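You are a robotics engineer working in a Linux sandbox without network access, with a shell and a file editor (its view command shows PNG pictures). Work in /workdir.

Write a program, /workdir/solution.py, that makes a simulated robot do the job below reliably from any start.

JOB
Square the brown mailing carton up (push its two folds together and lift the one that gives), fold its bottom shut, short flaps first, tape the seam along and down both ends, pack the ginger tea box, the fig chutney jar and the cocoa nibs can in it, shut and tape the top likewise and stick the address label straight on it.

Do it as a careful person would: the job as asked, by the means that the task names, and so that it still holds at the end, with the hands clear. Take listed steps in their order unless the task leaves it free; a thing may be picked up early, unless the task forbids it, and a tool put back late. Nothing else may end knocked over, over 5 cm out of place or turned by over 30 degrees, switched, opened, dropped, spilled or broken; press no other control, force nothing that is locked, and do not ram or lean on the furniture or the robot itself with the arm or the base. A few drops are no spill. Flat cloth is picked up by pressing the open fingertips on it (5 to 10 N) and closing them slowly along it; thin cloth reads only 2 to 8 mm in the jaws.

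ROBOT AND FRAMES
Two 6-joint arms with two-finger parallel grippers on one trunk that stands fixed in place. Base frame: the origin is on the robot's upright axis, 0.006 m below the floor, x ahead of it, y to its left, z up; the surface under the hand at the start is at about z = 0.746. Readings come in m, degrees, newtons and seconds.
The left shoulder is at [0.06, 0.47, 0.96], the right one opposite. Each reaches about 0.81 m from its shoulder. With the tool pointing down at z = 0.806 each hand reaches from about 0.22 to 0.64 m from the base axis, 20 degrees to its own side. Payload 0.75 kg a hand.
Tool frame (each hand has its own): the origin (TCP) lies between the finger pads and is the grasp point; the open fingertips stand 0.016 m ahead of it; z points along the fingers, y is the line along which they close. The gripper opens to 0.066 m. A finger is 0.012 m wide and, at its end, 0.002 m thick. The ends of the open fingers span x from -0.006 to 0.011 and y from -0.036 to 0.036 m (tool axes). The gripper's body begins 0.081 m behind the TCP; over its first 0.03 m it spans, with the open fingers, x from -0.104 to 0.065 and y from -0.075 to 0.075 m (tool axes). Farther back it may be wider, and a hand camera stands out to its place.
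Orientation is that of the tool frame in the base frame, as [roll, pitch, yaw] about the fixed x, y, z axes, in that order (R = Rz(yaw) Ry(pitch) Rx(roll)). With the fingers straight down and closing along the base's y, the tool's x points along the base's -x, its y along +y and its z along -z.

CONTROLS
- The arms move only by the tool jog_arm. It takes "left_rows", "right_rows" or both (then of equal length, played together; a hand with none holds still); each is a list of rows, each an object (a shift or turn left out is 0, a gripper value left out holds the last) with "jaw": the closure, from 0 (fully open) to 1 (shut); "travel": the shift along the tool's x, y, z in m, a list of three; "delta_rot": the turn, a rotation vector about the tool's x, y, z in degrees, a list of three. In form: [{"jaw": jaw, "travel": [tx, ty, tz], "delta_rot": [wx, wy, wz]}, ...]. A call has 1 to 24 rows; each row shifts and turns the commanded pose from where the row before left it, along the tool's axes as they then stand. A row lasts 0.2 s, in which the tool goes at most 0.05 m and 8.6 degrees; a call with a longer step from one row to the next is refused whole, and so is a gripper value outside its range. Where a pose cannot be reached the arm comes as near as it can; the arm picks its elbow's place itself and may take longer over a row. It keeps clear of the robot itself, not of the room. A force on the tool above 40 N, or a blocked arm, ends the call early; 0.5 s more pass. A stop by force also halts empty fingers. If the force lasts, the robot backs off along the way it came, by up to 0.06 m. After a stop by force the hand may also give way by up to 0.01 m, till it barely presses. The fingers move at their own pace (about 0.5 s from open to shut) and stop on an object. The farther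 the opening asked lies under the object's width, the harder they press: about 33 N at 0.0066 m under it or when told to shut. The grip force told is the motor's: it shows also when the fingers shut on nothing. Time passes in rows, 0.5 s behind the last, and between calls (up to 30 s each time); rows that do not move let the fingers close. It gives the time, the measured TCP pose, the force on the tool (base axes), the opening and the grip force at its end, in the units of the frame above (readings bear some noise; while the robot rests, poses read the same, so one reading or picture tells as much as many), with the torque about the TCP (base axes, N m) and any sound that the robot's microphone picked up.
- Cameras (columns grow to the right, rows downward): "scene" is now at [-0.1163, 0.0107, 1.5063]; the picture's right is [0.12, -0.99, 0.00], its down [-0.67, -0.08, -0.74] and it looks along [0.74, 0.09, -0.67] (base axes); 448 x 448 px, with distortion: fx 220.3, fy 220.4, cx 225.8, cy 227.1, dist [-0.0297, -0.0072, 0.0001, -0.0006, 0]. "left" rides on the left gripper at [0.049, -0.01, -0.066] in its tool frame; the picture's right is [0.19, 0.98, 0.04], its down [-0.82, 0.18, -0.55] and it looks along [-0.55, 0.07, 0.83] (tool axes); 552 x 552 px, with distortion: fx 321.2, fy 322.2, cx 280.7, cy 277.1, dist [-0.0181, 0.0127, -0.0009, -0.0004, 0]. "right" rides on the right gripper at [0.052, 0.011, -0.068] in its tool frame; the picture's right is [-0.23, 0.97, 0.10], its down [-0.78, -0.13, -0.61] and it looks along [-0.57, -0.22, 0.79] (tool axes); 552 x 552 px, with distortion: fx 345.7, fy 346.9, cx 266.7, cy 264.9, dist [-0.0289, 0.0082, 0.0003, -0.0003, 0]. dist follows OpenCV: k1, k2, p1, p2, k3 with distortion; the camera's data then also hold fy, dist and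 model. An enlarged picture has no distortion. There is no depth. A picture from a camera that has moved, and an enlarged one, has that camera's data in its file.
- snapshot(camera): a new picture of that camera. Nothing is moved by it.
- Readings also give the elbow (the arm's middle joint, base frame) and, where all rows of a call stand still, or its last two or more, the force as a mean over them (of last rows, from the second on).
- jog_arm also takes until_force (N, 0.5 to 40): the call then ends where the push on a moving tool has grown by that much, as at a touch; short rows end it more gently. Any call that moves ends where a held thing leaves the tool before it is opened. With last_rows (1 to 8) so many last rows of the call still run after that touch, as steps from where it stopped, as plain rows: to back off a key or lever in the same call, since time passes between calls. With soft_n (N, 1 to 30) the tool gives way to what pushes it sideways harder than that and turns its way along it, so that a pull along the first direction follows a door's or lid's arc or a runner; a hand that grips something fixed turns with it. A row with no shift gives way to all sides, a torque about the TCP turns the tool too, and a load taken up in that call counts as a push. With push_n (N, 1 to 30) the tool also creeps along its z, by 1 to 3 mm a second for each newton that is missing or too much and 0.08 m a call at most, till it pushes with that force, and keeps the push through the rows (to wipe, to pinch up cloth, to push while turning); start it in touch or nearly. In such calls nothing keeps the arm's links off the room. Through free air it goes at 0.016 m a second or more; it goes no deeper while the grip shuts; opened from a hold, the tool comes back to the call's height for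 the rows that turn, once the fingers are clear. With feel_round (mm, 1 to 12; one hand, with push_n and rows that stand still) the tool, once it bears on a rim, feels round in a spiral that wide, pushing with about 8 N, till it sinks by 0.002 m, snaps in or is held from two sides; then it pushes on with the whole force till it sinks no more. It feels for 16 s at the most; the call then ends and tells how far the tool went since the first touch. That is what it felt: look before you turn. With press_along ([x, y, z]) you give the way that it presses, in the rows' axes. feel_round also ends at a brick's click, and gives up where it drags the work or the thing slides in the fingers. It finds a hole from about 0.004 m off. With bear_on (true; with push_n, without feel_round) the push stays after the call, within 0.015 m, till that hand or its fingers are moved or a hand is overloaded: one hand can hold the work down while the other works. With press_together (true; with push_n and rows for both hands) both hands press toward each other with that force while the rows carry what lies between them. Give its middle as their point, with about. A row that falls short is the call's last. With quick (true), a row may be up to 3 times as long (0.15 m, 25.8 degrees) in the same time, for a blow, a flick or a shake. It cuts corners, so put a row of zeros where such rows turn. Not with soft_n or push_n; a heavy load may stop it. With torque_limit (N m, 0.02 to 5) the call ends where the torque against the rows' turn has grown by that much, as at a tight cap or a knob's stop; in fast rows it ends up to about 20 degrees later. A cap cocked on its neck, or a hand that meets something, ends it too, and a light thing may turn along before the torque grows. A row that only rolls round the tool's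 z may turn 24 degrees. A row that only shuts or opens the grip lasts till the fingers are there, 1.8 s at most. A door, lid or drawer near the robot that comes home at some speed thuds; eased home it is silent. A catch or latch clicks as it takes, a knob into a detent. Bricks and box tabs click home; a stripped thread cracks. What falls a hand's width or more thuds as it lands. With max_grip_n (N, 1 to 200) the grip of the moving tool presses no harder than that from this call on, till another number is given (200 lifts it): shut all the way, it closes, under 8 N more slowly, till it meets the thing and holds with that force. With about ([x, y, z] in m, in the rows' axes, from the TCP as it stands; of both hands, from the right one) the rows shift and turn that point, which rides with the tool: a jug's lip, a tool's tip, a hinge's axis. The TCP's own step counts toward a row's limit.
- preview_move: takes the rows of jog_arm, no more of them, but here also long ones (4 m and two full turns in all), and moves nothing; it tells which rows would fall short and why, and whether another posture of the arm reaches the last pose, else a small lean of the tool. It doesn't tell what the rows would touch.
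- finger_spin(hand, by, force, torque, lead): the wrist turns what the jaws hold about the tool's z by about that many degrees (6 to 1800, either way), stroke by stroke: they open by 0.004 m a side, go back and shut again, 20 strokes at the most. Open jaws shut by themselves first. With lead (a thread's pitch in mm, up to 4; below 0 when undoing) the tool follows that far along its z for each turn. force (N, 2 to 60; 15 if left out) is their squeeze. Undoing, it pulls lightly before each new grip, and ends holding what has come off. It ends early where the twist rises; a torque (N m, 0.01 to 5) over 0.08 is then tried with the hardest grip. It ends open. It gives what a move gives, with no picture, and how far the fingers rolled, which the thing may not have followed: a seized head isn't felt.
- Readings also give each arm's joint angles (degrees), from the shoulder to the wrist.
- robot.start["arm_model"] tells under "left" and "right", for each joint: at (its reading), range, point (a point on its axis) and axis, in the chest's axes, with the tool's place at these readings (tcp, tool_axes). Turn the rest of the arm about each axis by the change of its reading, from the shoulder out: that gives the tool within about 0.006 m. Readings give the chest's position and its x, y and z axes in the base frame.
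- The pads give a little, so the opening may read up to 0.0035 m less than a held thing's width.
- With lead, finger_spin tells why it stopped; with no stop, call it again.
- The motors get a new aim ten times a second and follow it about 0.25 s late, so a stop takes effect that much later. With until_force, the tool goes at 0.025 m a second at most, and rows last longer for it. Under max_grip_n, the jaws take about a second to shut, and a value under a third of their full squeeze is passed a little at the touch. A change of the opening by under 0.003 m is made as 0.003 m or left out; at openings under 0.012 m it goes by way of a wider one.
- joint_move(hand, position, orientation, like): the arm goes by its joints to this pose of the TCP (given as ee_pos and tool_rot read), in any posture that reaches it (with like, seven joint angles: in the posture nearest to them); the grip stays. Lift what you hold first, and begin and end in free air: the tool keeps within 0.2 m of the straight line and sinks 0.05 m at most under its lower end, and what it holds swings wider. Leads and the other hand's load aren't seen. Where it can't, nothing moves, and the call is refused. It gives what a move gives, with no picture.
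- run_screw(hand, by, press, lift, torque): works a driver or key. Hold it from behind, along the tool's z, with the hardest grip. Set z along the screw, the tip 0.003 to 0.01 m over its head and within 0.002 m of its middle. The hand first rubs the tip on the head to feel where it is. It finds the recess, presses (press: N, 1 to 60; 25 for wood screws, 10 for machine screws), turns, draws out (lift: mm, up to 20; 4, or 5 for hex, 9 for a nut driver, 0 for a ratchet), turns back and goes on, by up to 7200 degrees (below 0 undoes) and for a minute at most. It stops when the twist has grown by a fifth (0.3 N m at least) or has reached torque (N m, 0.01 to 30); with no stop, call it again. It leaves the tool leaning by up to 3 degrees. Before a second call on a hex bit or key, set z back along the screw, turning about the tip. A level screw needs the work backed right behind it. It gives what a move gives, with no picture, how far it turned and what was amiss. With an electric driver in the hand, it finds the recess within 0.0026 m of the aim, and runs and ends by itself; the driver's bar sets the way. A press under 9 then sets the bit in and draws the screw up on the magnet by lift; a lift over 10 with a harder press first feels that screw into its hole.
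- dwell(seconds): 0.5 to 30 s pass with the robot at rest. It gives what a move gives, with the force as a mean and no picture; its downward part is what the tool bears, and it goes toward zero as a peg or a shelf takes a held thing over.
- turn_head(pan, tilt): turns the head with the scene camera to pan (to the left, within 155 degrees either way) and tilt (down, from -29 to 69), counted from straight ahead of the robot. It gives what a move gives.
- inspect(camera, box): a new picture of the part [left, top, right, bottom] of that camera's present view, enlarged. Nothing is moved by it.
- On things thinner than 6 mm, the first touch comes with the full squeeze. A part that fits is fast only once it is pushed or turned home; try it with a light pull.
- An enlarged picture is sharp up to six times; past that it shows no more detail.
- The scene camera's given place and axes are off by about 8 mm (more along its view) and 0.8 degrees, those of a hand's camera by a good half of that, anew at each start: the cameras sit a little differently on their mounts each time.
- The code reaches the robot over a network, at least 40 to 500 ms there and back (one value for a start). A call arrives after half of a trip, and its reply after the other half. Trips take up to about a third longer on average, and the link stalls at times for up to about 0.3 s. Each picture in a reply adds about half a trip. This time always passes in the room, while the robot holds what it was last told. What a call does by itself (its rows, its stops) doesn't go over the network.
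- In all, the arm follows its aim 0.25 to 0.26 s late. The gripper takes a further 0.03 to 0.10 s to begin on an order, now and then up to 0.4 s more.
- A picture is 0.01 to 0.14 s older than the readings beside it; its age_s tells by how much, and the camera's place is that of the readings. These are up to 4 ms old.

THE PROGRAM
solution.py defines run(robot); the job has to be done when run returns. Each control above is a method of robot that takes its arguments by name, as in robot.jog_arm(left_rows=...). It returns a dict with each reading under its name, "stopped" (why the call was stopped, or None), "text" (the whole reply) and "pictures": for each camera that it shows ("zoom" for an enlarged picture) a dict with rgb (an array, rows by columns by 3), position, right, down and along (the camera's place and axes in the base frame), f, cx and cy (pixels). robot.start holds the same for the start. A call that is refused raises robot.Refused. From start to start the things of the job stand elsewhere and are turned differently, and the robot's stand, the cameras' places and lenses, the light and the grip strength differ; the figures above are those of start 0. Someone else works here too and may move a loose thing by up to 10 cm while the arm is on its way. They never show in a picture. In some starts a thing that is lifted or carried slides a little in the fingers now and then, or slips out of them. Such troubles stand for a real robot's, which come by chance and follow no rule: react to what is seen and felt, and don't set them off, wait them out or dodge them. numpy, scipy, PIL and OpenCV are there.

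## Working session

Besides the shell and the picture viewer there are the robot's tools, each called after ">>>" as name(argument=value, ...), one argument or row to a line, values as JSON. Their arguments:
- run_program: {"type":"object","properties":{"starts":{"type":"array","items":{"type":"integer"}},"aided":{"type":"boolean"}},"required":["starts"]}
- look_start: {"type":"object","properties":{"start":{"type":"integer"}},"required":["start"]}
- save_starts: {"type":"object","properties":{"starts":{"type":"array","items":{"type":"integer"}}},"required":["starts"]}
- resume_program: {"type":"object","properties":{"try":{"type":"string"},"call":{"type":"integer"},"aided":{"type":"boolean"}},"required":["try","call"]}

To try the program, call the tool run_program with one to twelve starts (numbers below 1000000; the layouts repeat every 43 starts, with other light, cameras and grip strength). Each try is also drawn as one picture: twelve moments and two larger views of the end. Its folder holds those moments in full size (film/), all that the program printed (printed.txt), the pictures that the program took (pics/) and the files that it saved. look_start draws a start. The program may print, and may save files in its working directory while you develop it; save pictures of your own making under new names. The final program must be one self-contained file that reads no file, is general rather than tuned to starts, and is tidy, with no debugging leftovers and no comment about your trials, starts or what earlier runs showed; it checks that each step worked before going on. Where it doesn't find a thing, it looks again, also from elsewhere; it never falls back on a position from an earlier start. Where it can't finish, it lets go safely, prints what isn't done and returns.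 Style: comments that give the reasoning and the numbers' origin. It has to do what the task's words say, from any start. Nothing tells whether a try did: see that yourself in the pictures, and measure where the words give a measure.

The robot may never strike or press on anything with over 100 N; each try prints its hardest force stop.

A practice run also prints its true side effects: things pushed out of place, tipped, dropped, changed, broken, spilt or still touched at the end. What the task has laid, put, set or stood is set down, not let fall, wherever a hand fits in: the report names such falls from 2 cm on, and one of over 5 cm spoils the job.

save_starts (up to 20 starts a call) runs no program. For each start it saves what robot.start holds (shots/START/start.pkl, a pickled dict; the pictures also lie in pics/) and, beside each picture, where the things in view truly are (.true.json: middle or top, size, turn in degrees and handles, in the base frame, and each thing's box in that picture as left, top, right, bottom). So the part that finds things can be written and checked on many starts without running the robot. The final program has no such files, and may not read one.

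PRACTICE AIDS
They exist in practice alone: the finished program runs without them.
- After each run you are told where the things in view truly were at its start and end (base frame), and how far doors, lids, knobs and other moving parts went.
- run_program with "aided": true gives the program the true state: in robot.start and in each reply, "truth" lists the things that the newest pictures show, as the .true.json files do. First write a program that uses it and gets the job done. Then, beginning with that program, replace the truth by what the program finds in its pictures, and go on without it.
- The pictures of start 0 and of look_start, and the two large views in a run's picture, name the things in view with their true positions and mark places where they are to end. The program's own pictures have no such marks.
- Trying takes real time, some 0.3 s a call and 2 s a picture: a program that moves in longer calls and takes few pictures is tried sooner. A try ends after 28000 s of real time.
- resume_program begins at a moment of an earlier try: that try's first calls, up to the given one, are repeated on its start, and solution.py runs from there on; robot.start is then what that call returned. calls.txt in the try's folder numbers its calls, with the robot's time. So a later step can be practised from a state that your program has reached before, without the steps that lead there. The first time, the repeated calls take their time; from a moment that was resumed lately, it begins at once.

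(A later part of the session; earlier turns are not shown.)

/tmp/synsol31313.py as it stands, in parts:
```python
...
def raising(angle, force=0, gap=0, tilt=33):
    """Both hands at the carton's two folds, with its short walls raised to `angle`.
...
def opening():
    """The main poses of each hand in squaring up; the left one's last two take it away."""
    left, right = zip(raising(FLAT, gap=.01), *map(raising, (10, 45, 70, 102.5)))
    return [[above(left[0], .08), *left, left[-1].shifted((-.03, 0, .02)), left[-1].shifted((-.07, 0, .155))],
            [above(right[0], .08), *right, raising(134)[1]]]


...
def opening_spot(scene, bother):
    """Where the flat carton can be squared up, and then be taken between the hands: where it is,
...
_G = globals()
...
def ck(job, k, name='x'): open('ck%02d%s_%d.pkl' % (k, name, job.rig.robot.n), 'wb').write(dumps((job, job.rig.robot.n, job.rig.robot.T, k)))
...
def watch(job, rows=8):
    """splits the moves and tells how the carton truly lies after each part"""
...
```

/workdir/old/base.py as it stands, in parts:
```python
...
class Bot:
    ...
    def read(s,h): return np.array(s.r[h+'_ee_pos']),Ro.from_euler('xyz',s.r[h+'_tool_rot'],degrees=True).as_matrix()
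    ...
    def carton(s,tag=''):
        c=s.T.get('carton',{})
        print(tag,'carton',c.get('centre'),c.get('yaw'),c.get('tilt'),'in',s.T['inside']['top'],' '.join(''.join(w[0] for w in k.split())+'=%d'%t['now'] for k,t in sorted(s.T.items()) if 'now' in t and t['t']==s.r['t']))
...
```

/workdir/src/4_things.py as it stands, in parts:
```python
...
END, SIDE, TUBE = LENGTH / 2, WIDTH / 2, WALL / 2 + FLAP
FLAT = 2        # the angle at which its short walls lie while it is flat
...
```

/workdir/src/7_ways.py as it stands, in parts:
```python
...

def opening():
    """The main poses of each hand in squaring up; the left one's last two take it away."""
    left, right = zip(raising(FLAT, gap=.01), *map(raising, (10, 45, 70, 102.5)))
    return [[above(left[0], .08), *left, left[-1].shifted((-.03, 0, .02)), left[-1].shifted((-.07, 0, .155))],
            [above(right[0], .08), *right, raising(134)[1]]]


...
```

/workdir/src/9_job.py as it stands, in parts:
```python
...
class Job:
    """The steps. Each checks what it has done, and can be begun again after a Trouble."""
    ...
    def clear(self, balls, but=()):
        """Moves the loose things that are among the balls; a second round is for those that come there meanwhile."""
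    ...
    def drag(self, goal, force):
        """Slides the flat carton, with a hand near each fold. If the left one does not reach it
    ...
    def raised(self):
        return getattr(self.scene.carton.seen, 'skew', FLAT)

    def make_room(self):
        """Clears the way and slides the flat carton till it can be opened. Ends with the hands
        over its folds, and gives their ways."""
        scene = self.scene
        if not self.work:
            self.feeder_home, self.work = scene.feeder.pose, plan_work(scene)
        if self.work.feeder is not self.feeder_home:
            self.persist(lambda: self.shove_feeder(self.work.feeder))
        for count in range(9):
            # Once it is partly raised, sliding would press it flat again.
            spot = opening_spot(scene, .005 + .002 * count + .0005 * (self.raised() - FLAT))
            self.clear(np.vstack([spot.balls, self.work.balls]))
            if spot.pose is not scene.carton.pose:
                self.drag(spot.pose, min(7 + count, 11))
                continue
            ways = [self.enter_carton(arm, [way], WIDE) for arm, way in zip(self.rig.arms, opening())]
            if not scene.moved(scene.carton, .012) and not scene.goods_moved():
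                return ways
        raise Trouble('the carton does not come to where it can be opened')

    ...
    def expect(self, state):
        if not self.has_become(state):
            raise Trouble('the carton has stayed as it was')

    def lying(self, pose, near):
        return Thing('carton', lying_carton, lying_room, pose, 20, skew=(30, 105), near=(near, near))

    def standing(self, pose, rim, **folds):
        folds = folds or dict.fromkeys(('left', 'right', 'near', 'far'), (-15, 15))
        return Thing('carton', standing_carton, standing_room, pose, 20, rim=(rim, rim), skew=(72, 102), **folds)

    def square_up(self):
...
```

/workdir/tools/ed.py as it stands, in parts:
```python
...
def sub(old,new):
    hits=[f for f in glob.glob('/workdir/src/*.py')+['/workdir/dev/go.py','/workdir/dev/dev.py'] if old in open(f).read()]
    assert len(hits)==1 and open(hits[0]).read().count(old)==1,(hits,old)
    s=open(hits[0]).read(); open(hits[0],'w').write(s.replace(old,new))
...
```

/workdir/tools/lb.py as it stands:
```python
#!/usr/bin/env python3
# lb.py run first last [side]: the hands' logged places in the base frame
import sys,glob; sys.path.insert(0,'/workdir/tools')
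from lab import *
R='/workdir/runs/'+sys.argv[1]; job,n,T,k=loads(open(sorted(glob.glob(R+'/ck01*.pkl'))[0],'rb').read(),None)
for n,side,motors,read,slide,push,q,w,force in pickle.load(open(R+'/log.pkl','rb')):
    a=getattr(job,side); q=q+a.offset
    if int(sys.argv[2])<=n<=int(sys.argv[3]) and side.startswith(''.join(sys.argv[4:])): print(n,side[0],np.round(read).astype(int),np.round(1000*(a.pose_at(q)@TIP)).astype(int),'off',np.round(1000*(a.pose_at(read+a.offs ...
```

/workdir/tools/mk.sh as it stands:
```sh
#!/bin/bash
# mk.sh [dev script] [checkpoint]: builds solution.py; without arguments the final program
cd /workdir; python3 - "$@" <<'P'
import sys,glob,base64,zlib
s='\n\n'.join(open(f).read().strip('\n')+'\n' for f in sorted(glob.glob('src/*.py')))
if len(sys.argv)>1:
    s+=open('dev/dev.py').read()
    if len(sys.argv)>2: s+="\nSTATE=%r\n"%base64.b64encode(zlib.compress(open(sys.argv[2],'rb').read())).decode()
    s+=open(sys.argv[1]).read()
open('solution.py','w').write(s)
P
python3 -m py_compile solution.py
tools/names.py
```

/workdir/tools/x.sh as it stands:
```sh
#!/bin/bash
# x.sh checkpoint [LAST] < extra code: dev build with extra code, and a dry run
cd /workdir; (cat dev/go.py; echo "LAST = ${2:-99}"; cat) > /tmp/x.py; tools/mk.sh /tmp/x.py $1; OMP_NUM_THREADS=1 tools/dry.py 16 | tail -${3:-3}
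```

```bash
cd /workdir; for r in 128_start214 128_start174 128_start221 128_start227 128_start238 128_start240 128_start237 128_start220 128_start223; do a=$(grep "^== 2" runs/$r/log.txt | head -1| sed 's/.*n=\([0-9]*\).*/\1/'); b=$(grep "^== 3" runs/$r/log.txt | head -1|sed 's/.*n=\([0-9]*\).*/\1/');  echo $r $a $b $(grep -B3 "^== 2" runs/$r/log.txt | head -3| grep -o 'q0.*skew=[0-9.]*' | tail -1);  tools/lb.py $r $a $b | grep -E "P \[ *-?[0-9]+ +-?[78] " | cut -c1-130; done; grep -n "^END\|^WIDTH\|^SIDE\|^TOE\|^TIP\|^HEEL\|^TUBE\|^FLAT\|^WALL" src/*.py
```

```text
128_start214 186 199 q0.80 (0.326 -0.214 -90) moved [ 1 20] skew=84
195 l [-59  50  94  41 -52  21] [ 328 -110  830] off [-4 -3  4] P [ 0 -8  0] F [-9 27 10]
195 r [ -16   38  129   69   86 -142] [ 324 -340  829] off [ 3 -1  0] P [0 8 0] F [ 12 -15 -10]
196 l [-55  42  93  50 -49 -80] [ 358 -106  908] off [-2 -2  6] P [ 2 -8  2] F [-10  18   5]
196 r [  -8   37  100   64  102 -116] [ 415 -329  907] off [-2  0  1] P [-2  8  2] F [-10  -6   3]
128_start174 174 187 q0.76 (0.330 -0.205 -87) moved [ 4 20] skew=84
183 l [-58  46  99  32 -52  29] [ 330 -101  848] off [-4 -1  5] P [ 0 -8  0] F [-9 23  8]
183 r [ -13   35  128   68   85 -135] [ 333 -331  847] off [-2  0  1] P [0 8 0] F [  8 -11  -8]
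184 l [-56  36  99  42 -45 -72] [ 328 -106  925] off [-1 -1  5] P [ 2 -8  2] F [-9 16  4]
184 r [  -8   30  108   64   99 -115] [ 385 -329  924] off [-1  1  1] P [-2  8  2] F [-6 -6  2]
128_start221 153 170 q0.80 (0.341 -0.253 -91) moved [-9 -2] skew=88.6
166 l [-57  53  85  36 -48  22] [ 347 -141  838] off [-3 -3  3] P [ 0 -8  0] F [-9 26  8]
166 r [ -22   36  126   65   89 -132] [ 336 -371  837] off [ 1 -2 -1] P [0 8 0] F [ 10 -18  -9]
167 l [-55  40  93  49 -49 -79] [ 315 -121  916] off [ 1 -1  6] P [ 1 -8  2] F [1 5 2]
167 r [ -16   24  124   64   97 -120] [ 340 -350  915] off [-2 -1  1] P [-1  8  2] F [-7 -8  4]
128_start227 180 197 q0.80 (0.350 -0.225 -91) moved [5 7] skew=88.4
193 l [-53  52  90  34 -51  23] [ 355 -113  833] off [-3 -1  6] P [ 0 -8  0] F [-11  26  11]
193 r [ -16   36  130   70   84 -162] [ 348 -343  831] off [ 2 -2  1] P [0 8 0] F [  8 -18  -7]
194 l [-53  39  96  37 -46 -73] [ 343 -106  910] off [-1  0  6] P [ 2 -8  2] F [0 6 5]
194 r [  -9   32  109   63   98 -140] [ 403 -328  909] off [-2 -1  1] P [-2  8  2] F [-9 -6  3]
128_start238 183 197 q0.75 (0.372 -0.216 -74) moved [-4 20] skew=84.9
193 l [-63  47  98   7 -48  44] [ 347 -113  845] off [-2 -1  5] P [ 2 -8  0] F [-8 21  8]
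193 r [ -11   42  105   66   93 -149] [ 405 -336  843] off [ 0  0 -1] P [-2  8  0] F [ 15 -12  -8]
194 l [-56  38  96  46 -46 -74] [ 332 -113  922] off [0 0 5] P [ 2 -8  2] F [-10  15   4]
194 r [ -12   27  115   68   96 -143] [ 384 -337  921] off [-3  0 -1] P [-2  8  2] F [ 13 -10  -6]
128_start240 221 233 q0.85 (0.316 -0.128 -91) moved [3 9] skew=85.7
229 l [-51  41 115  38 -64  31] [321 -21 841] off [-4 -3  5] P [ 0 -8  0] F [-7 16 10]
229 r [  2  32 144 -83 -79 -27] [ 318 -251  841] off [ 1 -1  0] P [0 8 0] F [-4 -9  2]
230 l [-56  38  96  46 -48 -76] [ 322 -113  919] off [-3 -2  8] P [ 1 -8  2] F [-7 15  4]
230 r [ -14   22  125 -112  -91    0] [ 368 -338  918] off [-3  1  3] P [-1  8  2] F [-8 -3  2]
128_start237 217 232 q0.83 (0.395 -0.207 -90) moved [ 4 10] skew=87.3
228 l [-50  51  88  47 -50  21] [399 -97 848] off [-6 -3  2] P [ 0 -8  0] F [-10  22   8]
228 r [ -11   36  121   75   82 -159] [ 396 -327  847] off [-2  0 -1] P [0 8 0] F [  5 -12  -8]
229 l [-53  37  96  42 -43 -70] [365 -99 926] off [ 1 -1  8] P [ 2 -8  2] F [0 6 2]
229 r [  -6   35   97   65   98 -138] [ 440 -316  924] off [-3 -1  2] P [-2  8  2] F [-9 -7  2]
128_start220 218 234 q0.76 (0.355 -0.234 -80) moved [ 2 21] skew=84.4
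230 l [-63  51  91  20 -48  34] [ 342 -129  838] off [-4 -2  4] P [ 1 -8  0] F [-12  27  11]
230 r [ -15   39  115   62   89 -156] [ 376 -357  836] off [ 0 -1  1] P [-1  8  0] F [ 13 -16  -8]
231 l [-56  37 100  42 -48 -71] [339 -91 915] off [-1 -1  5] P [ 2 -8  2] F [-2  4  5]
231 r [  -6   32  106   65   96 -140] [ 407 -311  913] off [-1 -1  2] P [-2  8  2] F [-8 -8  2]
128_start223 171 184 q0.67 (0.384 -0.212 -94) moved [ 6 20] skew=84.5
180 l [-50  54  81  56 -51   2] [ 394 -107  840] off [-2 -2  4] P [ 0 -8  0] F [-8 20  8]
180 r [ -16   35  126   81   86 -161] [ 376 -337  839] off [ 2 -2  1] P [0 8 0] F [  6 -13  -7]
181 l [-56  40  96  45 -48 -82] [ 343 -106  919] off [0 1 5] P [ 2 -8  2] F [ 7 -3 -7]
181 r [ -10   31  108   69  100 -142] [ 403 -328  916] off [-1  0  1] P [-2  8  2] F [-8 -5  2]
src/2_arms.py:15:TIP, HEEL, TOE = vec(.003, 0, .016), vec(.009, 0, .016), vec(-.003, 0, .016)
src/4_things.py:7:END, SIDE, TUBE = LENGTH / 2, WIDTH / 2, WALL / 2 + FLAP
src/4_things.py:8:FLAT = 2        # the angle at which its short walls lie while it is flat
```

```bash
cd /workdir; cat dev/go.py; cat dev/dev.py | head -120
```

```text
FITS = []; OUT = []; _print = print; _run = run
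def print(*a, **k):
    f = io.StringIO(); _print(*a, **k, file=f); open('log.txt', 'a').write(f.getvalue())
    if VERBOSE or str(a[0]).startswith(('Try', 'Stop', 'The', 'Trace', 'TROUBLE')): _print(*a, **k)
def fp(p): return '(%.3f %.3f %.0f)' % (*p.p[:2], p.yaw)
def carton_truth(robot):
    T = robot.T; c = T['carton']; o = 'true tilt %s yaw %s ' % (c['tilt'], c['yaw'])
    if 'back wall' in T: o += 'mid %s ' % np.round((vec(*c['centre']) + T['back wall']['centre']) / 2, 3)
    return o + ' '.join('%s=%.0f' % (''.join(w[0] for w in k.split()), t['now']) for k, t in sorted(T.items()) if 'now' in t and t['n'] >= robot.n - 1)
def instrument(robot):
    look, fit, enter = Scene.look, Outline.fit, Job.enter
    def f(s, views):
        r = fit(s, views)
        if s.half[0] < .2 and not _G.get('DRY'):
            for i, v in enumerate(views):
                cv2.imwrite('fit%03d_%s.jpg' % (robot.n, s.model.__name__), drawn(s, v)[..., ::-1]); v.__dict__.pop('edges', 0); v.__dict__.pop('tints', 0)
            if r.quality < .76: FITS.append((robot.n, s.model, s.frame, {k: (m - h, m + h) for k, m, h in zip(s.names, s.middle, s.half)}, views, dict(robot.T)))
        return r
    def l(s, thing, frame, *a, **k):
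        r = look(s, thing, frame, *a, **k)
        o = '  %d look %s%s q%.2f %s moved %s %s' % (robot.n, thing.model.__name__, '(hand)' * bool(k.get('arm')), r.quality, fp(r.pose), mm(r.pose.p - frame.p)[:2], ' '.join('%s=%.3g' % (n, getattr(r, n)) for n in thing.sizes if np.ptp(thing.sizes[n])))
        try:
            if thing.name == 'carton': o += '\n        ' + carton_truth(robot)
            elif thing.name == 'label': t = robot.T['address label']; o += ' true %s %s %s' % (t['centre'], t['yaw'], t['foot_top_z'])
            else: p, y, z = truth_of(robot.T, thing.name); o += ' err %s %.0f %s' % (mm(r.pose.p - p)[:2], wrapped(r.pose.yaw - y, 180) * bool(thing.turned), z or '')
        except KeyError: pass
        print(o); return r
    def e(s, arm, ways, width=None, touched=(), enough=AMPLE):
        c = arm.choose(ways, BODY + s.scene.blocks(*touched), enough=enough, width=width)
        if c.margin < .012 or VERBOSE: print('  %d enter %s %.3f #%d %s %s' % (robot.n, arm.side, c.margin, ways.index(c.way), np.round(c.path[0]), [f.name for f in traceback.extract_stack()][-3:-1]))
        return enter(s, arm, ways, width, touched, enough)
    Scene.look, Outline.fit, Job.enter = l, f, e
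    gauge, roll_tape, spot = Job.gauge_gun, Job.roll_tape, best_spot
    def g(s):
        gauge(s); d = SAGGED @ s.grasp.inverse(); print('  %d gauge: roller moved %s lean %.0f | grip %s true %s' % (robot.n, mm(d @ ROLLER - ROLLER), atan2(s.grasp.R[0, 2], -s.grasp.R[2, 2]), robot.last.get('right_finger_force'), gun_truth(s)))
    def rt(s, run, *a, **k):
        try: d = None; r = roll_tape(s, run, *a, **k); d = s.notches if r else None; return r
        finally:
            o = ''
            s.scene.zoom(s.right.pose.p + .17 * lattice(*[(-1, 1)] * 3) - .1 * Z); o = gun_truth(s)
            print('  %d rolled %s harder %s' % (robot.n, mm(s.scene.carton.pose.inverse() @ (s.right.pose @ s.right.point)), d), o, 'w%.1f' % (1000 * s.right.width))
    def b(scene, *a):
        t = time.process_time(); r = spot(scene, *a); print('  spot %s %.3f %s %.0fs' % (fp(r.pose), r.margin, [g.name[:3] for g in scene.goods + [scene.gun] if in_way(g, r.balls)], time.process_time() - t)); return r
    Job.gauge_gun, Job.roll_tape, _G['best_spot'] = g, rt, b
    grip, felt = Job.grip, Arm.felt
    def fe(s, d):
        r = 9 if _G.get('DRY') else felt(s, d); j = _G['JOB']; j.scene.zoom(s.pose.p + .17 * lattice(*[(-1, 1)] * 3) - .1 * Z)
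        print('      at', gun_truth(j)); print('  %d felt %.1f' % (robot.n, r)); return r
    Arm.felt = fe
    def gr(s, arm, thing, *a):
        print('  %d grip %s off %s' % (robot.n, arm.side, mm(arm.pose.p - arm.aim.p)), end=' ')
        try: grip(s, arm, thing, *a)
        finally: print('width %.1f' % (1000 * arm.width))
    Job.grip = gr
    down = Scene.taped_down
    def td(s): r = down(s); print('  %d taped down %.3f' % (robot.n, r)); return 1 if _G.get('DRY') else r
    Scene.taped_down = td
    if _G.get('DRY'): dry_patch(robot)
def dry_patch(robot):
    rng = np.random.default_rng(1)
    def sight(s, thing, arm=None):
        r = SimpleNamespace(**{**vars(thing.seen), 'quality': 1})
        if thing.name == 'carton' and not hasattr(thing.seen, 'quality'): r.pose = r.pose @ standing(rng.normal((0, -.002, 0), (.002, .003, 0)), rng.normal(0, 1.7))
        return r
    Scene.sight = sight
    Outline.fit = lambda s, v: SimpleNamespace(pose=s.frame, quality=float(s.model is not feeder), **{k: v for k, v in s.values(0 * s.half).items() if k not in ('x', 'y', 'yaw')})
    Job.grip = lambda s, arm, thing, w, f: s.rig.jaws(arm, w, f)
    strip = Job.lay_strip; Job.lay_strip = lambda s: strip(s) or True
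    see, count = Job.see_flaps, itertools.count()
    def sf(s): r = see(s); r.near = r.far = 50 * bool(next(count) % 3); return r
    Job.see_flaps = sf
    jaws = Rig.jaws; Rig.jaws = lambda s, arm, w, *a: jaws(s, arm, max(w, arm.width) if len(arm.load) else w, *a); _G['TRIES'] = 1
def run(robot):
    global traceback; import traceback, zlib
    robot = Spy(robot); first = 0
    if 'STATE' in _G: job, robot.n, robot.T, first = loads(zlib.decompress(base64.b64decode(STATE)), robot)
    else: job = Job(robot)
    if _G.get('DRY'):
        if not first:
            job.scene = loads(open('/tmp/scene%s.pkl' % robot._r.st, 'rb').read(), robot); job.rig = job.scene.rig; job.left, job.right = job.rig.arms; first = 1; job.scene.widen_table()
        for a in job.rig.arms: robot._r.q[a.side] = a.motors; robot._r.cmd[a.side] = a.as_told(a.motors); robot._r.w[a.side] = a.width
    instrument(robot); _G['JOB'] = job
    if 'before' in _G: before(job, robot)
    def traced(step):
        try: step()
        except Trouble as e: print('TROUBLE n=%d %s: %s' % (robot.n, ' '.join(f.name for f in traceback.extract_tb(e.__traceback__)[1:] if len(f.name) > 2), e)); raise
    k = name = None
    try:
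        for k, (name, step) in list(enumerate(job.stages(), -1))[first + bool(first):LAST + 2]:
            print('== %d %s n=%d t=%.0f' % (k, name, robot.n, robot.t)); job.persist(lambda: traced(step), TRIES)
            open('ck%02d_%d.pkl' % (k + 1, robot.n), 'wb').write(dumps((job, robot.n, robot.T, k + 1)))
        if 'extra' in _G: extra(job, robot)
        print('The end')
    except Trouble as e: print('Stopped in', k, name, e)
    except Exception: print(traceback.format_exc())
    open('fits.pkl', 'wb').write(dumps(FITS)); pickle.dump(LOG, open('log.pkl', 'wb'))
LAST = 99; TRIES = 5; VERBOSE = 'STATE' in _G

# ======================================================================== development only
import pickle, time, io, base64, sys, types
np.set_printoptions(precision=4, suppress=True, linewidth=170)
_G = globals()
class _P(pickle.Pickler):
    def persistent_id(s, o):
        if isinstance(o, Spy): return ('robot',)
        if isinstance(o, (type, types.FunctionType)) and _G.get(o.__name__) is o and o.__module__ == Pose.__module__: return ('g', o.__name__)
def dumps(o):
    f = io.BytesIO(); _P(f, 4).dump(o); return f.getvalue()
def loads(b, robot=None):
    class U(pickle.Unpickler):
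        def persistent_load(s, i): return robot if i[0] == 'robot' else _G[i[1]]
    return U(io.BytesIO(b)).load()
class Spy:
    """counts calls, keeps the truth"""
    def __init__(s, robot, n=0):
        s._r, s.n, s.start, s.Refused, s.T, s.t, s.last = robot, n, robot.start, robot.Refused, {}, 0, robot.start
        s.see(robot.start)
    def see(s, r):
        s.t = r.get('t', s.t)
        if 'left_ee_pos' in r: s.last = r
        for t in r.get('truth') or []: s.T[t['name'].replace('brown mailing ', '').replace('carton ', '')] = dict(t, n=s.n)
        for l in r['text'].split('\n'):
            if 'reach' in l or l and not l.startswith(('left', 'right', 'chest', 'head', 't:', 'taken', 'stops so')) and 'times; it has' not in l: print('   TXT', s.n, l[:160])
        return r
    def __getattr__(s, k):
        if k.startswith('__'): raise AttributeError(k)
        def f(**kw):
            try: r = getattr(s._r, k)(**kw)
            except s.Refused as e: print('   REFUSED', s.n, k, str(e)[:150]); raise
            s.n += 1
            return s.see(r)
        return f
LOG = []; Arm.give = 0; Arm.anchored = True; Job.cramped = NOTHING, ()
_play = Rig.play
def _logged_play(s, paths, *a, **k):
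    try: return _play(s, paths, *a, **k)
    finally:
        for arm in paths: LOG.append((s.robot.n, arm.side, arm.motors, arm.read, arm.slide, arm.push, arm.q - arm.offset, arm.weight, s.robot.last.get(arm.side + '_force')))
Rig.play = _logged_play
def drawn(o, view):
    im = view.rgb.copy(); m = view.hidden > 0; im[m] = im[m] * .75 + np.uint8([0, 0, 50]); px = view.project(o.corners(o.best, view.camera.p)[1])[0]
    for _, closed, a, b in o.lines:
        p = px[a:b + 1]; d = np.diff(p, axis=0)
        if not closed or (p[:-1, 1] * d[:, 0] - p[:-1, 0] * d[:, 1]).sum() > 0: cv2.polylines(im, [np.int32(np.clip(p, -2000, 2000) * 16)], False, (0, 255, 0), 1, cv2.LINE_AA, 4)
    return im
def truth_of(T, name):
    """true (place, yaw, sizes) of a thing as the models count them"""
    if name == 'carton':
        y = T['inside']['yaw']; return T['back wall']['centre'] - heading(y) * .1503, y, None
    if name == 'tape gun': t = T['red tape gun']; return t['centre'], t['yaw'], None
    if name == 'label feeder': t = T['address label']; return t['centre'] + .026 * heading(t['yaw'] + 90), t['yaw'], None
    if name == 'leaflet': t = T['leaflet']; return t['centre'] - heading(t['yaw'] + 90) * .092, t['yaw'] + 90, None
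    t = T[name]; return t['centre'], t['yaw'], t['size']
SHOTS = []
def shot(job, name, centre, half=.16, models=()):
    """a scene zoom with models [(pose, lines)] drawn on it"""
    v = job.scene.zoom(centre + half * .7 * lattice(*[(-1, 1)] * 3)); im = v.rgb.copy()
    for pose, lines in models:
        for _, l in lines: cv2.polylines(im, [np.int32(np.clip(v.project(pose @ np.array(l, float)), -2000, 2000) * 16)], False, (0, 255, 0), 1, cv2.LINE_AA, 4)
    cv2.imwrite('s%03d_%s.jpg' % (job.rig.robot.n, name), im[..., ::-1])
    SHOTS.append((job.rig.robot.n, name, v, job.left.pose, job.right.pose, dict(job.rig.robot.T))); open('shots.pkl', 'wb').write(dumps(SHOTS)); return v
def hshot(job, arm, name, target, directions, dist=.22, half=.09):
    """a hand camera's enlarged picture of a point, from one of the (yaw, tilt) directions"""
    ways = [[Pose(target - dist * (tool(y, t + 33) @ Z) - tool(y, t) @ vec(.05, 0, -.067), tool(y, t))] for y, t in directions] + [[Pose(target - dist * (tool(y, t + 33) @ Z) - tool(y, t + 66, 180) @ vec(.05, 0, -.067), tool(y, t + 66, 180))] for y, t in directions]
    if directions: job.enter(arm, ways)
    v = job.scene.hand_view(arm); c = v.project(target) * 520 / len(v.rgb) + 16; h = min(250, max(46, half * v.scale(target))); c = np.clip(c, h, 552 - h)
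    im = job.rig.call('inspect', camera=arm.side, box=np.int32([*c - h, *c + h]).tolist())['pictures']['zoom']['rgb']; cv2.imwrite('s%03d_%s.jpg' % (job.rig.robot.n, name), im[..., ::-1])
def ck(job, k, name='x'): open('ck%02d%s_%d.pkl' % (k, name, job.rig.robot.n), 'wb').write(dumps((job, job.rig.robot.n, job.rig.robot.T, k)))
def mm(v): return np.round(1000 * np.asarray(v)).astype(int)
def gun_truth(job):
    T = job.rig.robot.T; F = job.scene.carton.pose; G = job.right.pose @ job.grasp.inverse(); t = T['red tape gun']
    c = G.inverse() @ vec(*t['centre']); h = G.inverse() @ vec(*t['handles'][0]) - vec(-.094, -.018, 0); r = c + (c - h) * 1.5 * vec(0, 1, 1)
    d = F.R.T @ G.R @ (vec(.094, 0, 0) + c - h)
    return 'h%s slope %.0f side %.0f roller %s wall %s' % (mm(h), atan2(-d[2], d[0]), atan2(d[1], .094), mm(F.inverse() @ (G @ (ROLLER + r))), mm(F.inverse() @ vec(*T['left wall']['centre']))[:2])
def watch(job, rows=8):
    """splits the moves and tells how the carton truly lies after each part"""
    call = Rig.call; F = job.scene.carton.pose; R = job.rig.robot
    def c(s, control, **k):
        if control != 'jog_arm': return call(s, control, **k)
        keys = [n for n in k if n.endswith('_rows')]
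        for i in range(0, len(k[keys[0]]), rows):
            r = call(s, control, **{**k, **{n: k[n][i:i + rows] for n in keys}})
            if r['stopped']: break
            cv2.imwrite('w%03d.jpg' % (R.n + 1), job.scene.zoom(F @ lattice((-.16, .16), (-.1, .1), (.03, .25))).rgb[..., ::-1]); T = R.T
            mid = (vec(*T['carton']['centre']) + T['back wall']['centre']) / 2 if T['back wall']['n'] == R.n else vec(*T['carton']['centre']) + heading(T['carton']['yaw'] + 90) * .0765
            print(R.n, *['%s%s' % (a.side[0], mm(F.inverse() @ (a.pose @ a.point))) for a in job.rig.arms if a.side + '_rows' in keys], 'box', mm(F.inverse() @ mid)[:2], round(T['carton']['yaw'] - F.yaw), T['carton']['tilt'],
                  ' '.join('%s=%.0f' % (''.join(w[0] for w in n.split()), t['now']) for n, t in sorted(T.items()) if 'now' in t and t['n'] == R.n and abs(t['now']) > 3 and n not in ('back wall', 'right wall')), ''.join(l[6:] for l in r['text'].splitlines() if 'heard' in l))
        return r
    Rig.call = c
```

```bash
cd /workdir; cat tools/ed.py; python3 - <<'P'
exec(open('tools/ed.py').read())
sub('''            # Once it is partly raised, sliding would press it flat again.
            spot = opening_spot(scene, .005 + .002 * count + .0005 * (self.raised() - FLAT))
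            self.clear(np.vstack([spot.balls, self.work.balls]))
            if spot.pose is not scene.carton.pose:
                self.drag(spot.pose, min(7 + count, 11))
                continue
''','''            # Sliding presses a partly raised carton flat again, and from 35 degrees on its walls resist that.
            if self.raised() < 35:
                spot = opening_spot(scene, .005 + .002 * count + .0005 * (self.raised() - FLAT))
                self.clear(np.vstack([spot.balls, self.work.balls]))
                if spot.pose is not scene.carton.pose:
                    self.drag(spot.pose, min(7 + count, 11))
                    continue
''')
P
tools/x.sh runs/128_start171/ck02_190.pkl 2 <<'E'
TRIES = 1
def before(job, robot):
    job.expect(job.lying(standing((.334,-.25,job.scene.table),-94), -TUBE))
    job.square_up(); ck(job, 2, 'a')
    ms = Job.make_sure
    def m(s):
        ms(s)
        if not _G.get('DRY'): watch(s, 4)
    Job.make_sure = m
E
grep -n "LENGTH" src/4_things.py | head -3
```

```text
"""sub(old, new): replace once in whichever src/dev file holds it"""
import glob
def sub(old,new):
    hits=[f for f in glob.glob('/workdir/src/*.py')+['/workdir/dev/go.py','/workdir/dev/dev.py'] if old in open(f).read()]
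    assert len(hits)==1 and open(hits[0]).read().count(old)==1,(hits,old)
    s=open(hits[0]).read(); open(hits[0],'w').write(s.replace(old,new))
def cut(start,end,new):
    """replace from `start` up to (not including) `end`"""
    hits=[f for f in glob.glob('/workdir/src/*.py')+['/workdir/dev/go.py'] if start in open(f).read()]
    assert len(hits)==1 and open(hits[0]).read().count(start)==1,(hits,start)
    s=open(hits[0]).read(); a=s.index(start); b=s.index(end,a+len(start)) if end else len(s); open(hits[0],'w').write(s[:a]+new+s[b:])
  190 enter left -0.008 #0 [-60.  61.  37. -16.  62.  42.] ['make_room', 'enter_carton']
6:LENGTH, WIDTH, WALL, FLAP, CARD = .2208, .1503, .101, .075, .0035
7:END, SIDE, TUBE = LENGTH / 2, WIDTH / 2, WALL / 2 + FLAP
19:FEEDER_TOP, LABEL_WIDTH, LABEL_LENGTH, LABEL_EDGE = .075, .076, .114, -.083Traceback (most recent call last):
  File "/workdir/tools/dry.py", line 67, in <module>
    os.makedirs('/tmp/dry/'+st,exist_ok=True); os.chdir('/tmp/dry/'+st); G=load(); R=Stub(G,st); t=time.time(); G['run'](R); print(f'== dry {st}: {R.calls} calls, {R.pics} pics, sim {R.t:.0f} s, cpu {time.time()-t:.0f} s',flush=True)
                                                                                                                ~~~~~~~~^^^
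  File "/workdir/solution.py", line 2601, in run
    if 'before' in _G: before(job, robot)
                       ~~~~~~^^^^^^^^^^^^
  File "/workdir/solution.py", line 2620, in before
    job.square_up(); ck(job, 2, 'a')
    ~~~~~~~~~~~~~^^
  File "/workdir/solution.py", line 2114, in square_up
    ways = self.make_room()
  File "/workdir/solution.py", line 2078, in make_room
    ways = [self.enter_carton(arm, [way], WIDE) for arm, way in zip(self.rig.arms, opening())]
            ~~~~~~~~~~~~~~~~~^^^^^^^^^^^^^^^^^^
  File "/workdir/solution.py", line 1852, in enter_carton
    return self.enter(arm, self.scene.carton.pose @ ways, width, [self.scene.carton], enough)
           ~~~~~~~~~~^^^^^^^^^^^^^^^^^^^^^^^^^^^^^^^^^^^^^^^^^^^^^^^^^^^^^^^^^^^^^^^^^^^^^^^^
  File "/workdir/solution.py", line 2549, in e
    return enter(s, arm, ways, width, touched, enough)
  File "/workdir/solution.py", line 1847, in enter
    raise Trouble(f'the {arm.side} hand has no room or no reach for its way')
solution.Trouble: the left hand has no room or no reach for its way
```

```bash
cd /workdir; tools/x.sh runs/128_start171/ck02_190.pkl 2 <<'E'
TRIES = 1
def before(job, robot):
    job.expect(job.lying(standing((.34,-.21,job.scene.table),-94), -TUBE))
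    job.square_up(); ck(job, 2, 'a')
    ms = Job.make_sure
    def m(s):
        ms(s)
        if not _G.get('DRY'): watch(s, 4)
    Job.make_sure = m
    if _G.get('DRY'): job.scene.carton.seen.skew = 85
E
```

```text
  190 enter left -0.005 #0 [-57.  52.  56. -19.  54.  48.] ['make_room', 'enter_carton']Traceback (most recent call last):
  File "/workdir/tools/dry.py", line 67, in <module>
    os.makedirs('/tmp/dry/'+st,exist_ok=True); os.chdir('/tmp/dry/'+st); G=load(); R=Stub(G,st); t=time.time(); G['run'](R); print(f'== dry {st}: {R.calls} calls, {R.pics} pics, sim {R.t:.0f} s, cpu {time.time()-t:.0f} s',flush=True)
                                                                                                                ~~~~~~~~^^^
  File "/workdir/solution.py", line 2601, in run
    if 'before' in _G: before(job, robot)
                       ~~~~~~^^^^^^^^^^^^
  File "/workdir/solution.py", line 2620, in before
    job.square_up(); ck(job, 2, 'a')
    ~~~~~~~~~~~~~^^
  File "/workdir/solution.py", line 2114, in square_up
    ways = self.make_room()
  File "/workdir/solution.py", line 2078, in make_room
    ways = [self.enter_carton(arm, [way], WIDE) for arm, way in zip(self.rig.arms, opening())]
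            ~~~~~~~~~~~~~~~~~^^^^^^^^^^^^^^^^^^
  File "/workdir/solution.py", line 1852, in enter_carton
    return self.enter(arm, self.scene.carton.pose @ ways, width, [self.scene.carton], enough)
           ~~~~~~~~~~^^^^^^^^^^^^^^^^^^^^^^^^^^^^^^^^^^^^^^^^^^^^^^^^^^^^^^^^^^^^^^^^^^^^^^^^
  File "/workdir/solution.py", line 2549, in e
    return enter(s, arm, ways, width, touched, enough)
  File "/workdir/solution.py", line 1847, in enter
    raise Trouble(f'the {arm.side} hand has no room or no reach for its way')
solution.Trouble: the left hand has no room or no reach for its way
```

```bash
cd /workdir; python3 - <<'P'
exec(open('tools/ed.py').read())
sub('''def opening():
    """The main poses of each hand in squaring up; the left one's last two take it away."""
    left, right = zip(raising(FLAT, gap=.01), *map(raising, (10, 45, 70, 102.5)))
''','''def opening(start=FLAT):
    """The main poses of each hand in squaring up from the angle `start`; the left one's last two take it away."""
    left, right = zip(raising(start, gap=.01), *[raising(angle) for angle in (10, 45, 70, 102.5) if angle > start])
''')
sub('''for arm, way in zip(self.rig.arms, opening())]
            if not scene.moved''','''for arm, way in zip(self.rig.arms, opening(self.raised()))]
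            if not scene.moved''')
P
tools/x.sh runs/128_start171/ck02_190.pkl 2 <<'E'
TRIES = 1
def before(job, robot):
    job.expect(job.lying(standing((.34,-.21,job.scene.table),-94), -TUBE))
    job.square_up(); ck(job, 2, 'a')
    ms = Job.make_sure
    def m(s):
        ms(s)
        if not _G.get('DRY'): watch(s, 4)
    Job.make_sure = m
    if _G.get('DRY'): job.scene.carton.seen.skew = 85
E
```

```text
  190 enter left -0.005 #0 [-54.  46.  73. -46.  38.  74.] ['make_room', 'enter_carton']Traceback (most recent call last):
  File "/workdir/tools/dry.py", line 67, in <module>
    os.makedirs('/tmp/dry/'+st,exist_ok=True); os.chdir('/tmp/dry/'+st); G=load(); R=Stub(G,st); t=time.time(); G['run'](R); print(f'== dry {st}: {R.calls} calls, {R.pics} pics, sim {R.t:.0f} s, cpu {time.time()-t:.0f} s',flush=True)
                                                                                                                ~~~~~~~~^^^
  File "/workdir/solution.py", line 2601, in run
    if 'before' in _G: before(job, robot)
                       ~~~~~~^^^^^^^^^^^^
  File "/workdir/solution.py", line 2620, in before
    job.square_up(); ck(job, 2, 'a')
    ~~~~~~~~~~~~~^^
  File "/workdir/solution.py", line 2114, in square_up
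    ways = self.make_room()
  File "/workdir/solution.py", line 2078, in make_room
    ways = [self.enter_carton(arm, [way], WIDE) for arm, way in zip(self.rig.arms, opening(self.raised()))]
            ~~~~~~~~~~~~~~~~~^^^^^^^^^^^^^^^^^^
  File "/workdir/solution.py", line 1852, in enter_carton
    return self.enter(arm, self.scene.carton.pose @ ways, width, [self.scene.carton], enough)
           ~~~~~~~~~~^^^^^^^^^^^^^^^^^^^^^^^^^^^^^^^^^^^^^^^^^^^^^^^^^^^^^^^^^^^^^^^^^^^^^^^^
  File "/workdir/solution.py", line 2549, in e
    return enter(s, arm, ways, width, touched, enough)
  File "/workdir/solution.py", line 1847, in enter
    raise Trouble(f'the {arm.side} hand has no room or no reach for its way')
solution.Trouble: the left hand has no room or no reach for its way
```

```bash
cd /workdir; tools/x.sh runs/128_start171/ck02_190.pkl 2 <<'E'
TRIES = 1
def before(job, robot):
    job.expect(job.lying(standing((.34,-.21,job.scene.table),-94), -TUBE))
    job.attempt = 3
    job.square_up(); ck(job, 2, 'a'); job.attempt = 0
    ms = Job.make_sure
    def m(s):
        ms(s)
        if not _G.get('DRY'): watch(s, 4)
    Job.make_sure = m
    if _G.get('DRY'): job.scene.carton.seen.skew = 85
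E
```

```text
  200 enter right 0.020 #1 [ -25.   19.  133.   63.   92. -124.] ['stand_up', 'roll']
The end
== dry 16: 17 calls, 0 pics, sim 56 s, cpu 0 s
```

>>> resume_program(
  try="128_start171",
  call=190,
  aided=true,
)

```text
start 171: the program ran to its end; ended at 511 s after 42 calls; force stops 0; side effects: none; picture: runs/130_start171/film.png
truly, at the start (base frame, m): brown mailing carton middle [0.329, -0.336, 0.734], turned -115.0 degrees; ginger tea box middle [0.254, 0.011, 0.763], turned -128.0 degrees; brown mailing carton inside top [0.288, -0.317, 0.811], turned -115.0 degrees; fig chutney jar middle [0.321, -0.049, 0.765], turned -81.0 degrees; cocoa nibs can middle [0.343, 0.024, 0.768], turned -85.0 degrees; address label middle [0.451, -0.024, 0.807], turned -105.0 degrees; label feeder middle [0.476, -0.031, 0.77], turned -105.0 degrees; brown mailing carton back top flap middle [0.347, -0.509, 0.743], turned to 0.0 degrees (shut 90.0, open 0.0); brown mailing carton back wall middle [0.266, -0.472, 0.743], turned to 178.0 degrees (shut 90.0, open 0.0); brown mailing carton front top flap middle [0.409, -0.373, 0.734], turned to 0.0 degrees (shut 90.0, open 0.0); brown mailing carton left top flap middle [0.421, -0.339, 0.74], turned to 0.0 degrees (shut 90.0, open 0.0); brown mailing carton left wall middle [0.343, -0.304, 0.74], turned to 2.0 degrees (shut 90.0, open 0.0); brown mailing carton back bottom flap middle [0.186, -0.435, 0.743], turned to 0.0 degrees (shut 90.0, open 0.0); brown mailing carton front bottom flap middle [0.248, -0.299, 0.734], turned to 0.0 degrees (shut 90.0, open 0.0); brown mailing carton left bottom flap middle [0.266, -0.269, 0.74], turned to 0.0 degrees (shut 90.0, open 0.0); carton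 leaflet middle [0.644, -0.397, 0.865], turned -93.0 degrees
truly, at the end (base frame, m): brown mailing carton middle [0.348, -0.143, 0.734], turned -94.0 degrees; ginger tea box middle [0.391, 0.179, 0.763], turned 65.0 degrees; brown mailing carton inside top [0.303, -0.14, 0.811], turned -94.0 degrees; fig chutney jar middle [0.415, -0.741, 0.765], turned -28.0 degrees; cocoa nibs can middle [0.381, -0.642, 0.768], turned -143.0 degrees; address label middle [0.47, 0.081, 0.807], turned -116.0 degrees; red tape gun middle [0.271, -0.741, 0.761], turned -64.0 degrees
truly, parts that move: brown mailing carton back top flap turns from 90 (shut) to 0 (open) degrees: 0 at the start, 0 to 0 on the way, 0 at the end; brown mailing carton back wall turns from 90 (shut) to 0 (open) degrees: 178 at the start, 55.3 to 178 on the way, 105.8 at the end; brown mailing carton front top flap turns from 90 (shut) to 0 (open) degrees: 0 at the start, 0 to 0.1 on the way, 0.1 at the end; brown mailing carton left top flap turns from 90 (shut) to 0 (open) degrees: 0 at the start, 0 to 0 on the way, 0 at the end; brown mailing carton left wall turns from 90 (shut) to 0 (open) degrees: 2 at the start, 2 to 124.7 on the way, 74.2 at the end; brown mailing carton back bottom flap turns from 90 (shut) to 0 (open) degrees: 0 at the start, 0 to 0 on the way, 0 at the end; brown mailing carton front bottom flap turns from 90 (shut) to 0 (open) degrees: 0 at the start, 0 to 0 on the way, 0 at the end; brown mailing carton left bottom flap turns from 90 (shut) to 0 (open) degrees: 0 at the start, 0 to 0 on the way, 0 at the end
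2]
  207 look can q0.95 (0.381 -0.642 -28) moved [-1 -1] width=0.0516 height=0.0704 err [0 0] -0 [0.05, 0.05, 0.071]
  208 look jar q0.82 (0.414 -0.739 -37) moved [-3  2] width=0.0518 height=0.0674 err [-1  2] -0 [0.052, 0.052, 0.066]
  216 look lying_carton q0.58 (0.344 -0.215 -94) moved [4 8] skew=103
        true tilt 0 yaw -94.0 mid [ 0.346 -0.163  0.808] bbf=0 btf=0 bw=106 fbf=0 ftf=0 lbf=0 ltf=0 lw=74 rbf=-0 rtf=-0 rw=74
  217 look lying_carton q0.73 (0.350 -0.139 -94) moved [11 83] skew=73.9
        true tilt 0 yaw -94.0 mid [ 0.346 -0.163  0.808] bbf=0 btf=0 bw=106 lbf=0 ltf=0 lw=74 rbf=-0 rtf=-0 rw=74
  218 look lying_carton q0.78 (0.349 -0.139 -94) moved [-1  1] skew=73.9
        true tilt 0 yaw -94.0 mid [ 0.346 -0.163  0.808] bbf=0 btf=0 bw=106 lbf=0 ltf=0 lw=74 rbf=-0 rtf=-0 rw=74
  219 look lying_carton q0.78 (0.350 -0.139 -94) moved [0 0] skew=73.8
        true tilt 0 yaw -94.0 mid [ 0.346 -0.163  0.808] bbf=0 btf=0 bw=106 lbf=0 ltf=0 lw=74 rbf=-0 rtf=-0 rw=74
== 2 stand it up n=219 t=497
  220 look tea_box q0.88 (0.398 0.184 64) moved [7 6] length=0.0805 width=0.0419 height=0.0562 err [7 5] -1 [0.079, 0.042, 0.062]
  221 look can q0.95 (0.381 -0.642 -28) moved [-1 -1] width=0.0513 height=0.0706 err [0 0] -0 [0.05, 0.05, 0.071]
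  222 look jar q0.82 (0.414 -0.739 -37) moved [-3  2] width=0.0521 height=0.0674 err [-1  2] -0 [0.052, 0.052, 0.066]
  223 look lying_carton q0.80 (0.350 -0.139 -94) moved [0 0] skew=73.8
        true tilt 0 yaw -94.0 mid [ 0.346 -0.163  0.808] bbf=0 btf=0 bw=106 fbf=0 ftf=0 lbf=0 ltf=0 lw=74 rbf=-0 rtf=-0 rw=74
  224 look tea_box q0.88 (0.398 0.184 64) moved [7 6] length=0.0816 width=0.0419 height=0.0562 err [7 5] -1 [0.079, 0.042, 0.062]
  225 look can q0.95 (0.381 -0.642 -28) moved [-2 -1] width=0.0516 height=0.07 err [0 0] -0 [0.05, 0.05, 0.071]
  226 look jar q0.81 (0.415 -0.740 -37) moved [-2  1] width=0.0523 height=0.0662 err [0 1] -0 [0.052, 0.052, 0.066]
  227 look feeder q0.45 (0.493 0.071 -111) moved [-9 13]  err [0 2] 5 
  228 look feeder q0.46 (0.494 0.071 -110) moved [-9 13]  err [0 2] 6 
  229 look feeder q0.44 (0.494 0.071 -112) moved [0 0]  err [1 2] 4 
  232 look feeder q0.71 (0.497 0.072 -114) moved [-5 14]  err [4 3] 2 
  232 enter left -0.018 #0 [-47.  37.  94. -67.  34. 100.] ['make_room', 'enter_carton']
TROUBLE n=232 stand_up roll square_up make_room enter_carton enter: the left hand has no room or no reach for its way
Stopped in 2 stand it up the left hand has no room or no reach for its way
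```

```bash
cd /workdir; head -40 runs/130_start171/log.txt | cut -c1-170; tools/lb.py 130_start171 204 217 | cut -c1-130; echo; grep -n "^== 1" -A400 runs/128_start171/log.txt | grep -B4 "== 2" | cut -c1-170; tools/lb.py 128_start171 178 190 | cut -c1-130
```

```text
  191 look lying_carton q0.78 (0.345 -0.211 -94) moved [ 5 -1] skew=74.2
        true tilt 0 yaw -94.0 mid [ 0.338 -0.235  0.808] bbf=0 btf=0 bw=106 lbf=0 ltf=0 lw=74 rbf=-0 rtf=-0 rw=74
  192 look lying_carton q0.78 (0.340 -0.209 -94) moved [-5  2] skew=73.6
        true tilt 0 yaw -94.0 mid [ 0.338 -0.235  0.808] bbf=0 btf=0 bw=106 lbf=0 ltf=0 lw=74 rbf=-0 rtf=-0 rw=74
  193 look tea_box q0.87 (0.399 0.184 64) moved [8 6] length=0.0797 width=0.0416 height=0.0561 err [8 5] -1 [0.079, 0.042, 0.062]
  194 look can q0.93 (0.381 -0.642 -28) moved [-2  0] width=0.0512 height=0.0671 err [0 0] -0 [0.05, 0.05, 0.071]
  195 look jar q0.81 (0.414 -0.739 -37) moved [-3  2] width=0.0522 height=0.0673 err [-1  2] -0 [0.052, 0.052, 0.066]
  196 look feeder q0.50 (0.501 0.058 -107) moved [-2  0]  err [2 2] -2 
  197 look feeder q0.47 (0.499 0.058 -108) moved [-4  0]  err [0 2] -3 
  198 look feeder q0.50 (0.501 0.058 -106) moved [1 0]  err [2 2] -1 
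  202 look feeder q0.79 (0.503 0.059 -106) moved [0 1]  err [4 2] -1 
  202 enter left 0.002 #0 [-54.  44.  79. -57.  33.  83.] ['make_room', 'enter_carton']
  203 enter right 0.020 #0 [  5. -14. 123.  21.  70. -88.] ['make_room', 'enter_carton']
  205 look lying_carton q0.77 (0.340 -0.211 -94) moved [ 0 -1] skew=73.9
        true tilt 0 yaw -94.0 mid [ 0.338 -0.235  0.808] bbf=0 btf=0 bw=106 fbf=0 ftf=0 lbf=0 ltf=0 lw=74 rtf=-0 rw=74
  206 look tea_box q0.89 (0.398 0.184 63) moved [6 6] length=0.0817 width=0.0416 height=0.0561 err [7 5] -2 [0.079, 0.042, 0.062]
  207 look can q0.95 (0.381 -0.642 -28) moved [-1 -1] width=0.0516 height=0.0704 err [0 0] -0 [0.05, 0.05, 0.071]
  208 look jar q0.82 (0.414 -0.739 -37) moved [-3  2] width=0.0518 height=0.0674 err [-1  2] -0 [0.052, 0.052, 0.066]
  216 look lying_carton q0.58 (0.344 -0.215 -94) moved [4 8] skew=103
        true tilt 0 yaw -94.0 mid [ 0.346 -0.163  0.808] bbf=0 btf=0 bw=106 fbf=0 ftf=0 lbf=0 ltf=0 lw=74 rbf=-0 rtf=-0 rw=74
  217 look lying_carton q0.73 (0.350 -0.139 -94) moved [11 83] skew=73.9
        true tilt 0 yaw -94.0 mid [ 0.346 -0.163  0.808] bbf=0 btf=0 bw=106 lbf=0 ltf=0 lw=74 rbf=-0 rtf=-0 rw=74
  218 look lying_carton q0.78 (0.349 -0.139 -94) moved [-1  1] skew=73.9
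        true tilt 0 yaw -94.0 mid [ 0.346 -0.163  0.808] bbf=0 btf=0 bw=106 lbf=0 ltf=0 lw=74 rbf=-0 rtf=-0 rw=74
  219 look lying_carton q0.78 (0.350 -0.139 -94) moved [0 0] skew=73.8
        true tilt 0 yaw -94.0 mid [ 0.346 -0.163  0.808] bbf=0 btf=0 bw=106 lbf=0 ltf=0 lw=74 rbf=-0 rtf=-0 rw=74
== 2 stand it up n=219 t=497
  220 look tea_box q0.88 (0.398 0.184 64) moved [7 6] length=0.0805 width=0.0419 height=0.0562 err [7 5] -1 [0.079, 0.042, 0.062]
  221 look can q0.95 (0.381 -0.642 -28) moved [-1 -1] width=0.0513 height=0.0706 err [0 0] -0 [0.05, 0.05, 0.071]
  222 look jar q0.82 (0.414 -0.739 -37) moved [-3  2] width=0.0521 height=0.0674 err [-1  2] -0 [0.052, 0.052, 0.066]
  223 look lying_carton q0.80 (0.350 -0.139 -94) moved [0 0] skew=73.8
        true tilt 0 yaw -94.0 mid [ 0.346 -0.163  0.808] bbf=0 btf=0 bw=106 fbf=0 ftf=0 lbf=0 ltf=0 lw=74 rbf=-0 rtf=-0 rw=74
  224 look tea_box q0.88 (0.398 0.184 64) moved [7 6] length=0.0816 width=0.0419 height=0.0562 err [7 5] -1 [0.079, 0.042, 0.062]
  225 look can q0.95 (0.381 -0.642 -28) moved [-2 -1] width=0.0516 height=0.07 err [0 0] -0 [0.05, 0.05, 0.071]
  226 look jar q0.81 (0.415 -0.740 -37) moved [-2  1] width=0.0523 height=0.0662 err [0 1] -0 [0.052, 0.052, 0.066]
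  227 look feeder q0.45 (0.493 0.071 -111) moved [-9 13]  err [0 2] 5 
  228 look feeder q0.46 (0.494 0.071 -110) moved [-9 13]  err [0 2] 6 
  229 look feeder q0.44 (0.494 0.071 -112) moved [0 0]  err [1 2] 4 
  232 look feeder q0.71 (0.497 0.072 -114) moved [-5 14]  err [4 3] 2 
  232 enter left -0.018 #0 [-47.  37.  94. -67.  34. 100.] ['make_room', 'enter_carton']

94-  189 look flat_carton q0.67 (0.331 -0.257 -94) moved [ -3 -20] skew=91.8
95-        true tilt 0 yaw -94.0 mid [ 0.338 -0.235  0.808] bbf=0 btf=0 bw=106 lbf=0 ltf=0 lw=74 rbf=-0 rtf=-0 rw=74
96-  190 look lying_carton q0.67 (0.334 -0.268 -95) moved [  1 -18] skew=96.8
97-        true tilt 0 yaw -94.0 mid [ 0.338 -0.235  0.808] bbf=0 btf=0 bw=106 lbf=0 ltf=0 lw=74 rbf=-0 rtf=-0 rw=74
98-== 2 stand it up n=190 t=444
178 l [-60  63  50 -12  48  50] [ 343 -113  734] off [ 1  4 -2] P [ 0  0 -2] F [-10  19   9]
178 r [ -33   27  133 -137  -45   21] [ 314 -510  735] off [-1 -2  1] P [ 0  0 -2] F [-8  3  7]
179 l [-61  65  46 -12  48  48] [ 343 -119  734] off [-8 -6 -1] P [ -1 -12 -14] F [ 14 -18   1]
179 r [ -30   27  135 -134  -46   20] [ 315 -500  734] off [-8 12  3] P [ 1 12 -6] F [ 7 -5 -7]
181 l [-55  59  73 -79  30 116] [ 343 -121  736] off [ 2  3 -1] P [ 0 -1 -3] F [2 1 7]
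181 r [  16   -5  131 -153  -49   90] [ 328 -318  880] off [ 0 -1  5] P [ 0 -1 -4] F [-9 -5 12]
182 l [-50  32  91 -63  36 102] [347 -53 891] off [-3  1 -2] P [0 0 0] F [  9 -12  -5]
183 r [  26    4  129 -150  -39   94] [ 332 -263  840] off [0 1 4] P [0 0 0] F [2 1 7]
185 r [  -8  -14  128 -157  -69   73] [ 320 -432  943] off [-1  0  0] P [0 0 0] F [ 1  1 -8]Traceback (most recent call last):
  File "/workdir/tools/lb.py", line 5, in <module>
    R='/workdir/runs/'+sys.argv[1]; job,n,T,k=loads(open(sorted(glob.glob(R+'/ck01*.pkl'))[0],'rb').read(),None)
                                                         ~~~~~~~~~~~~~~~~~~~~~~~~~~~~~~~~~^^^
IndexError: list index out of range
```

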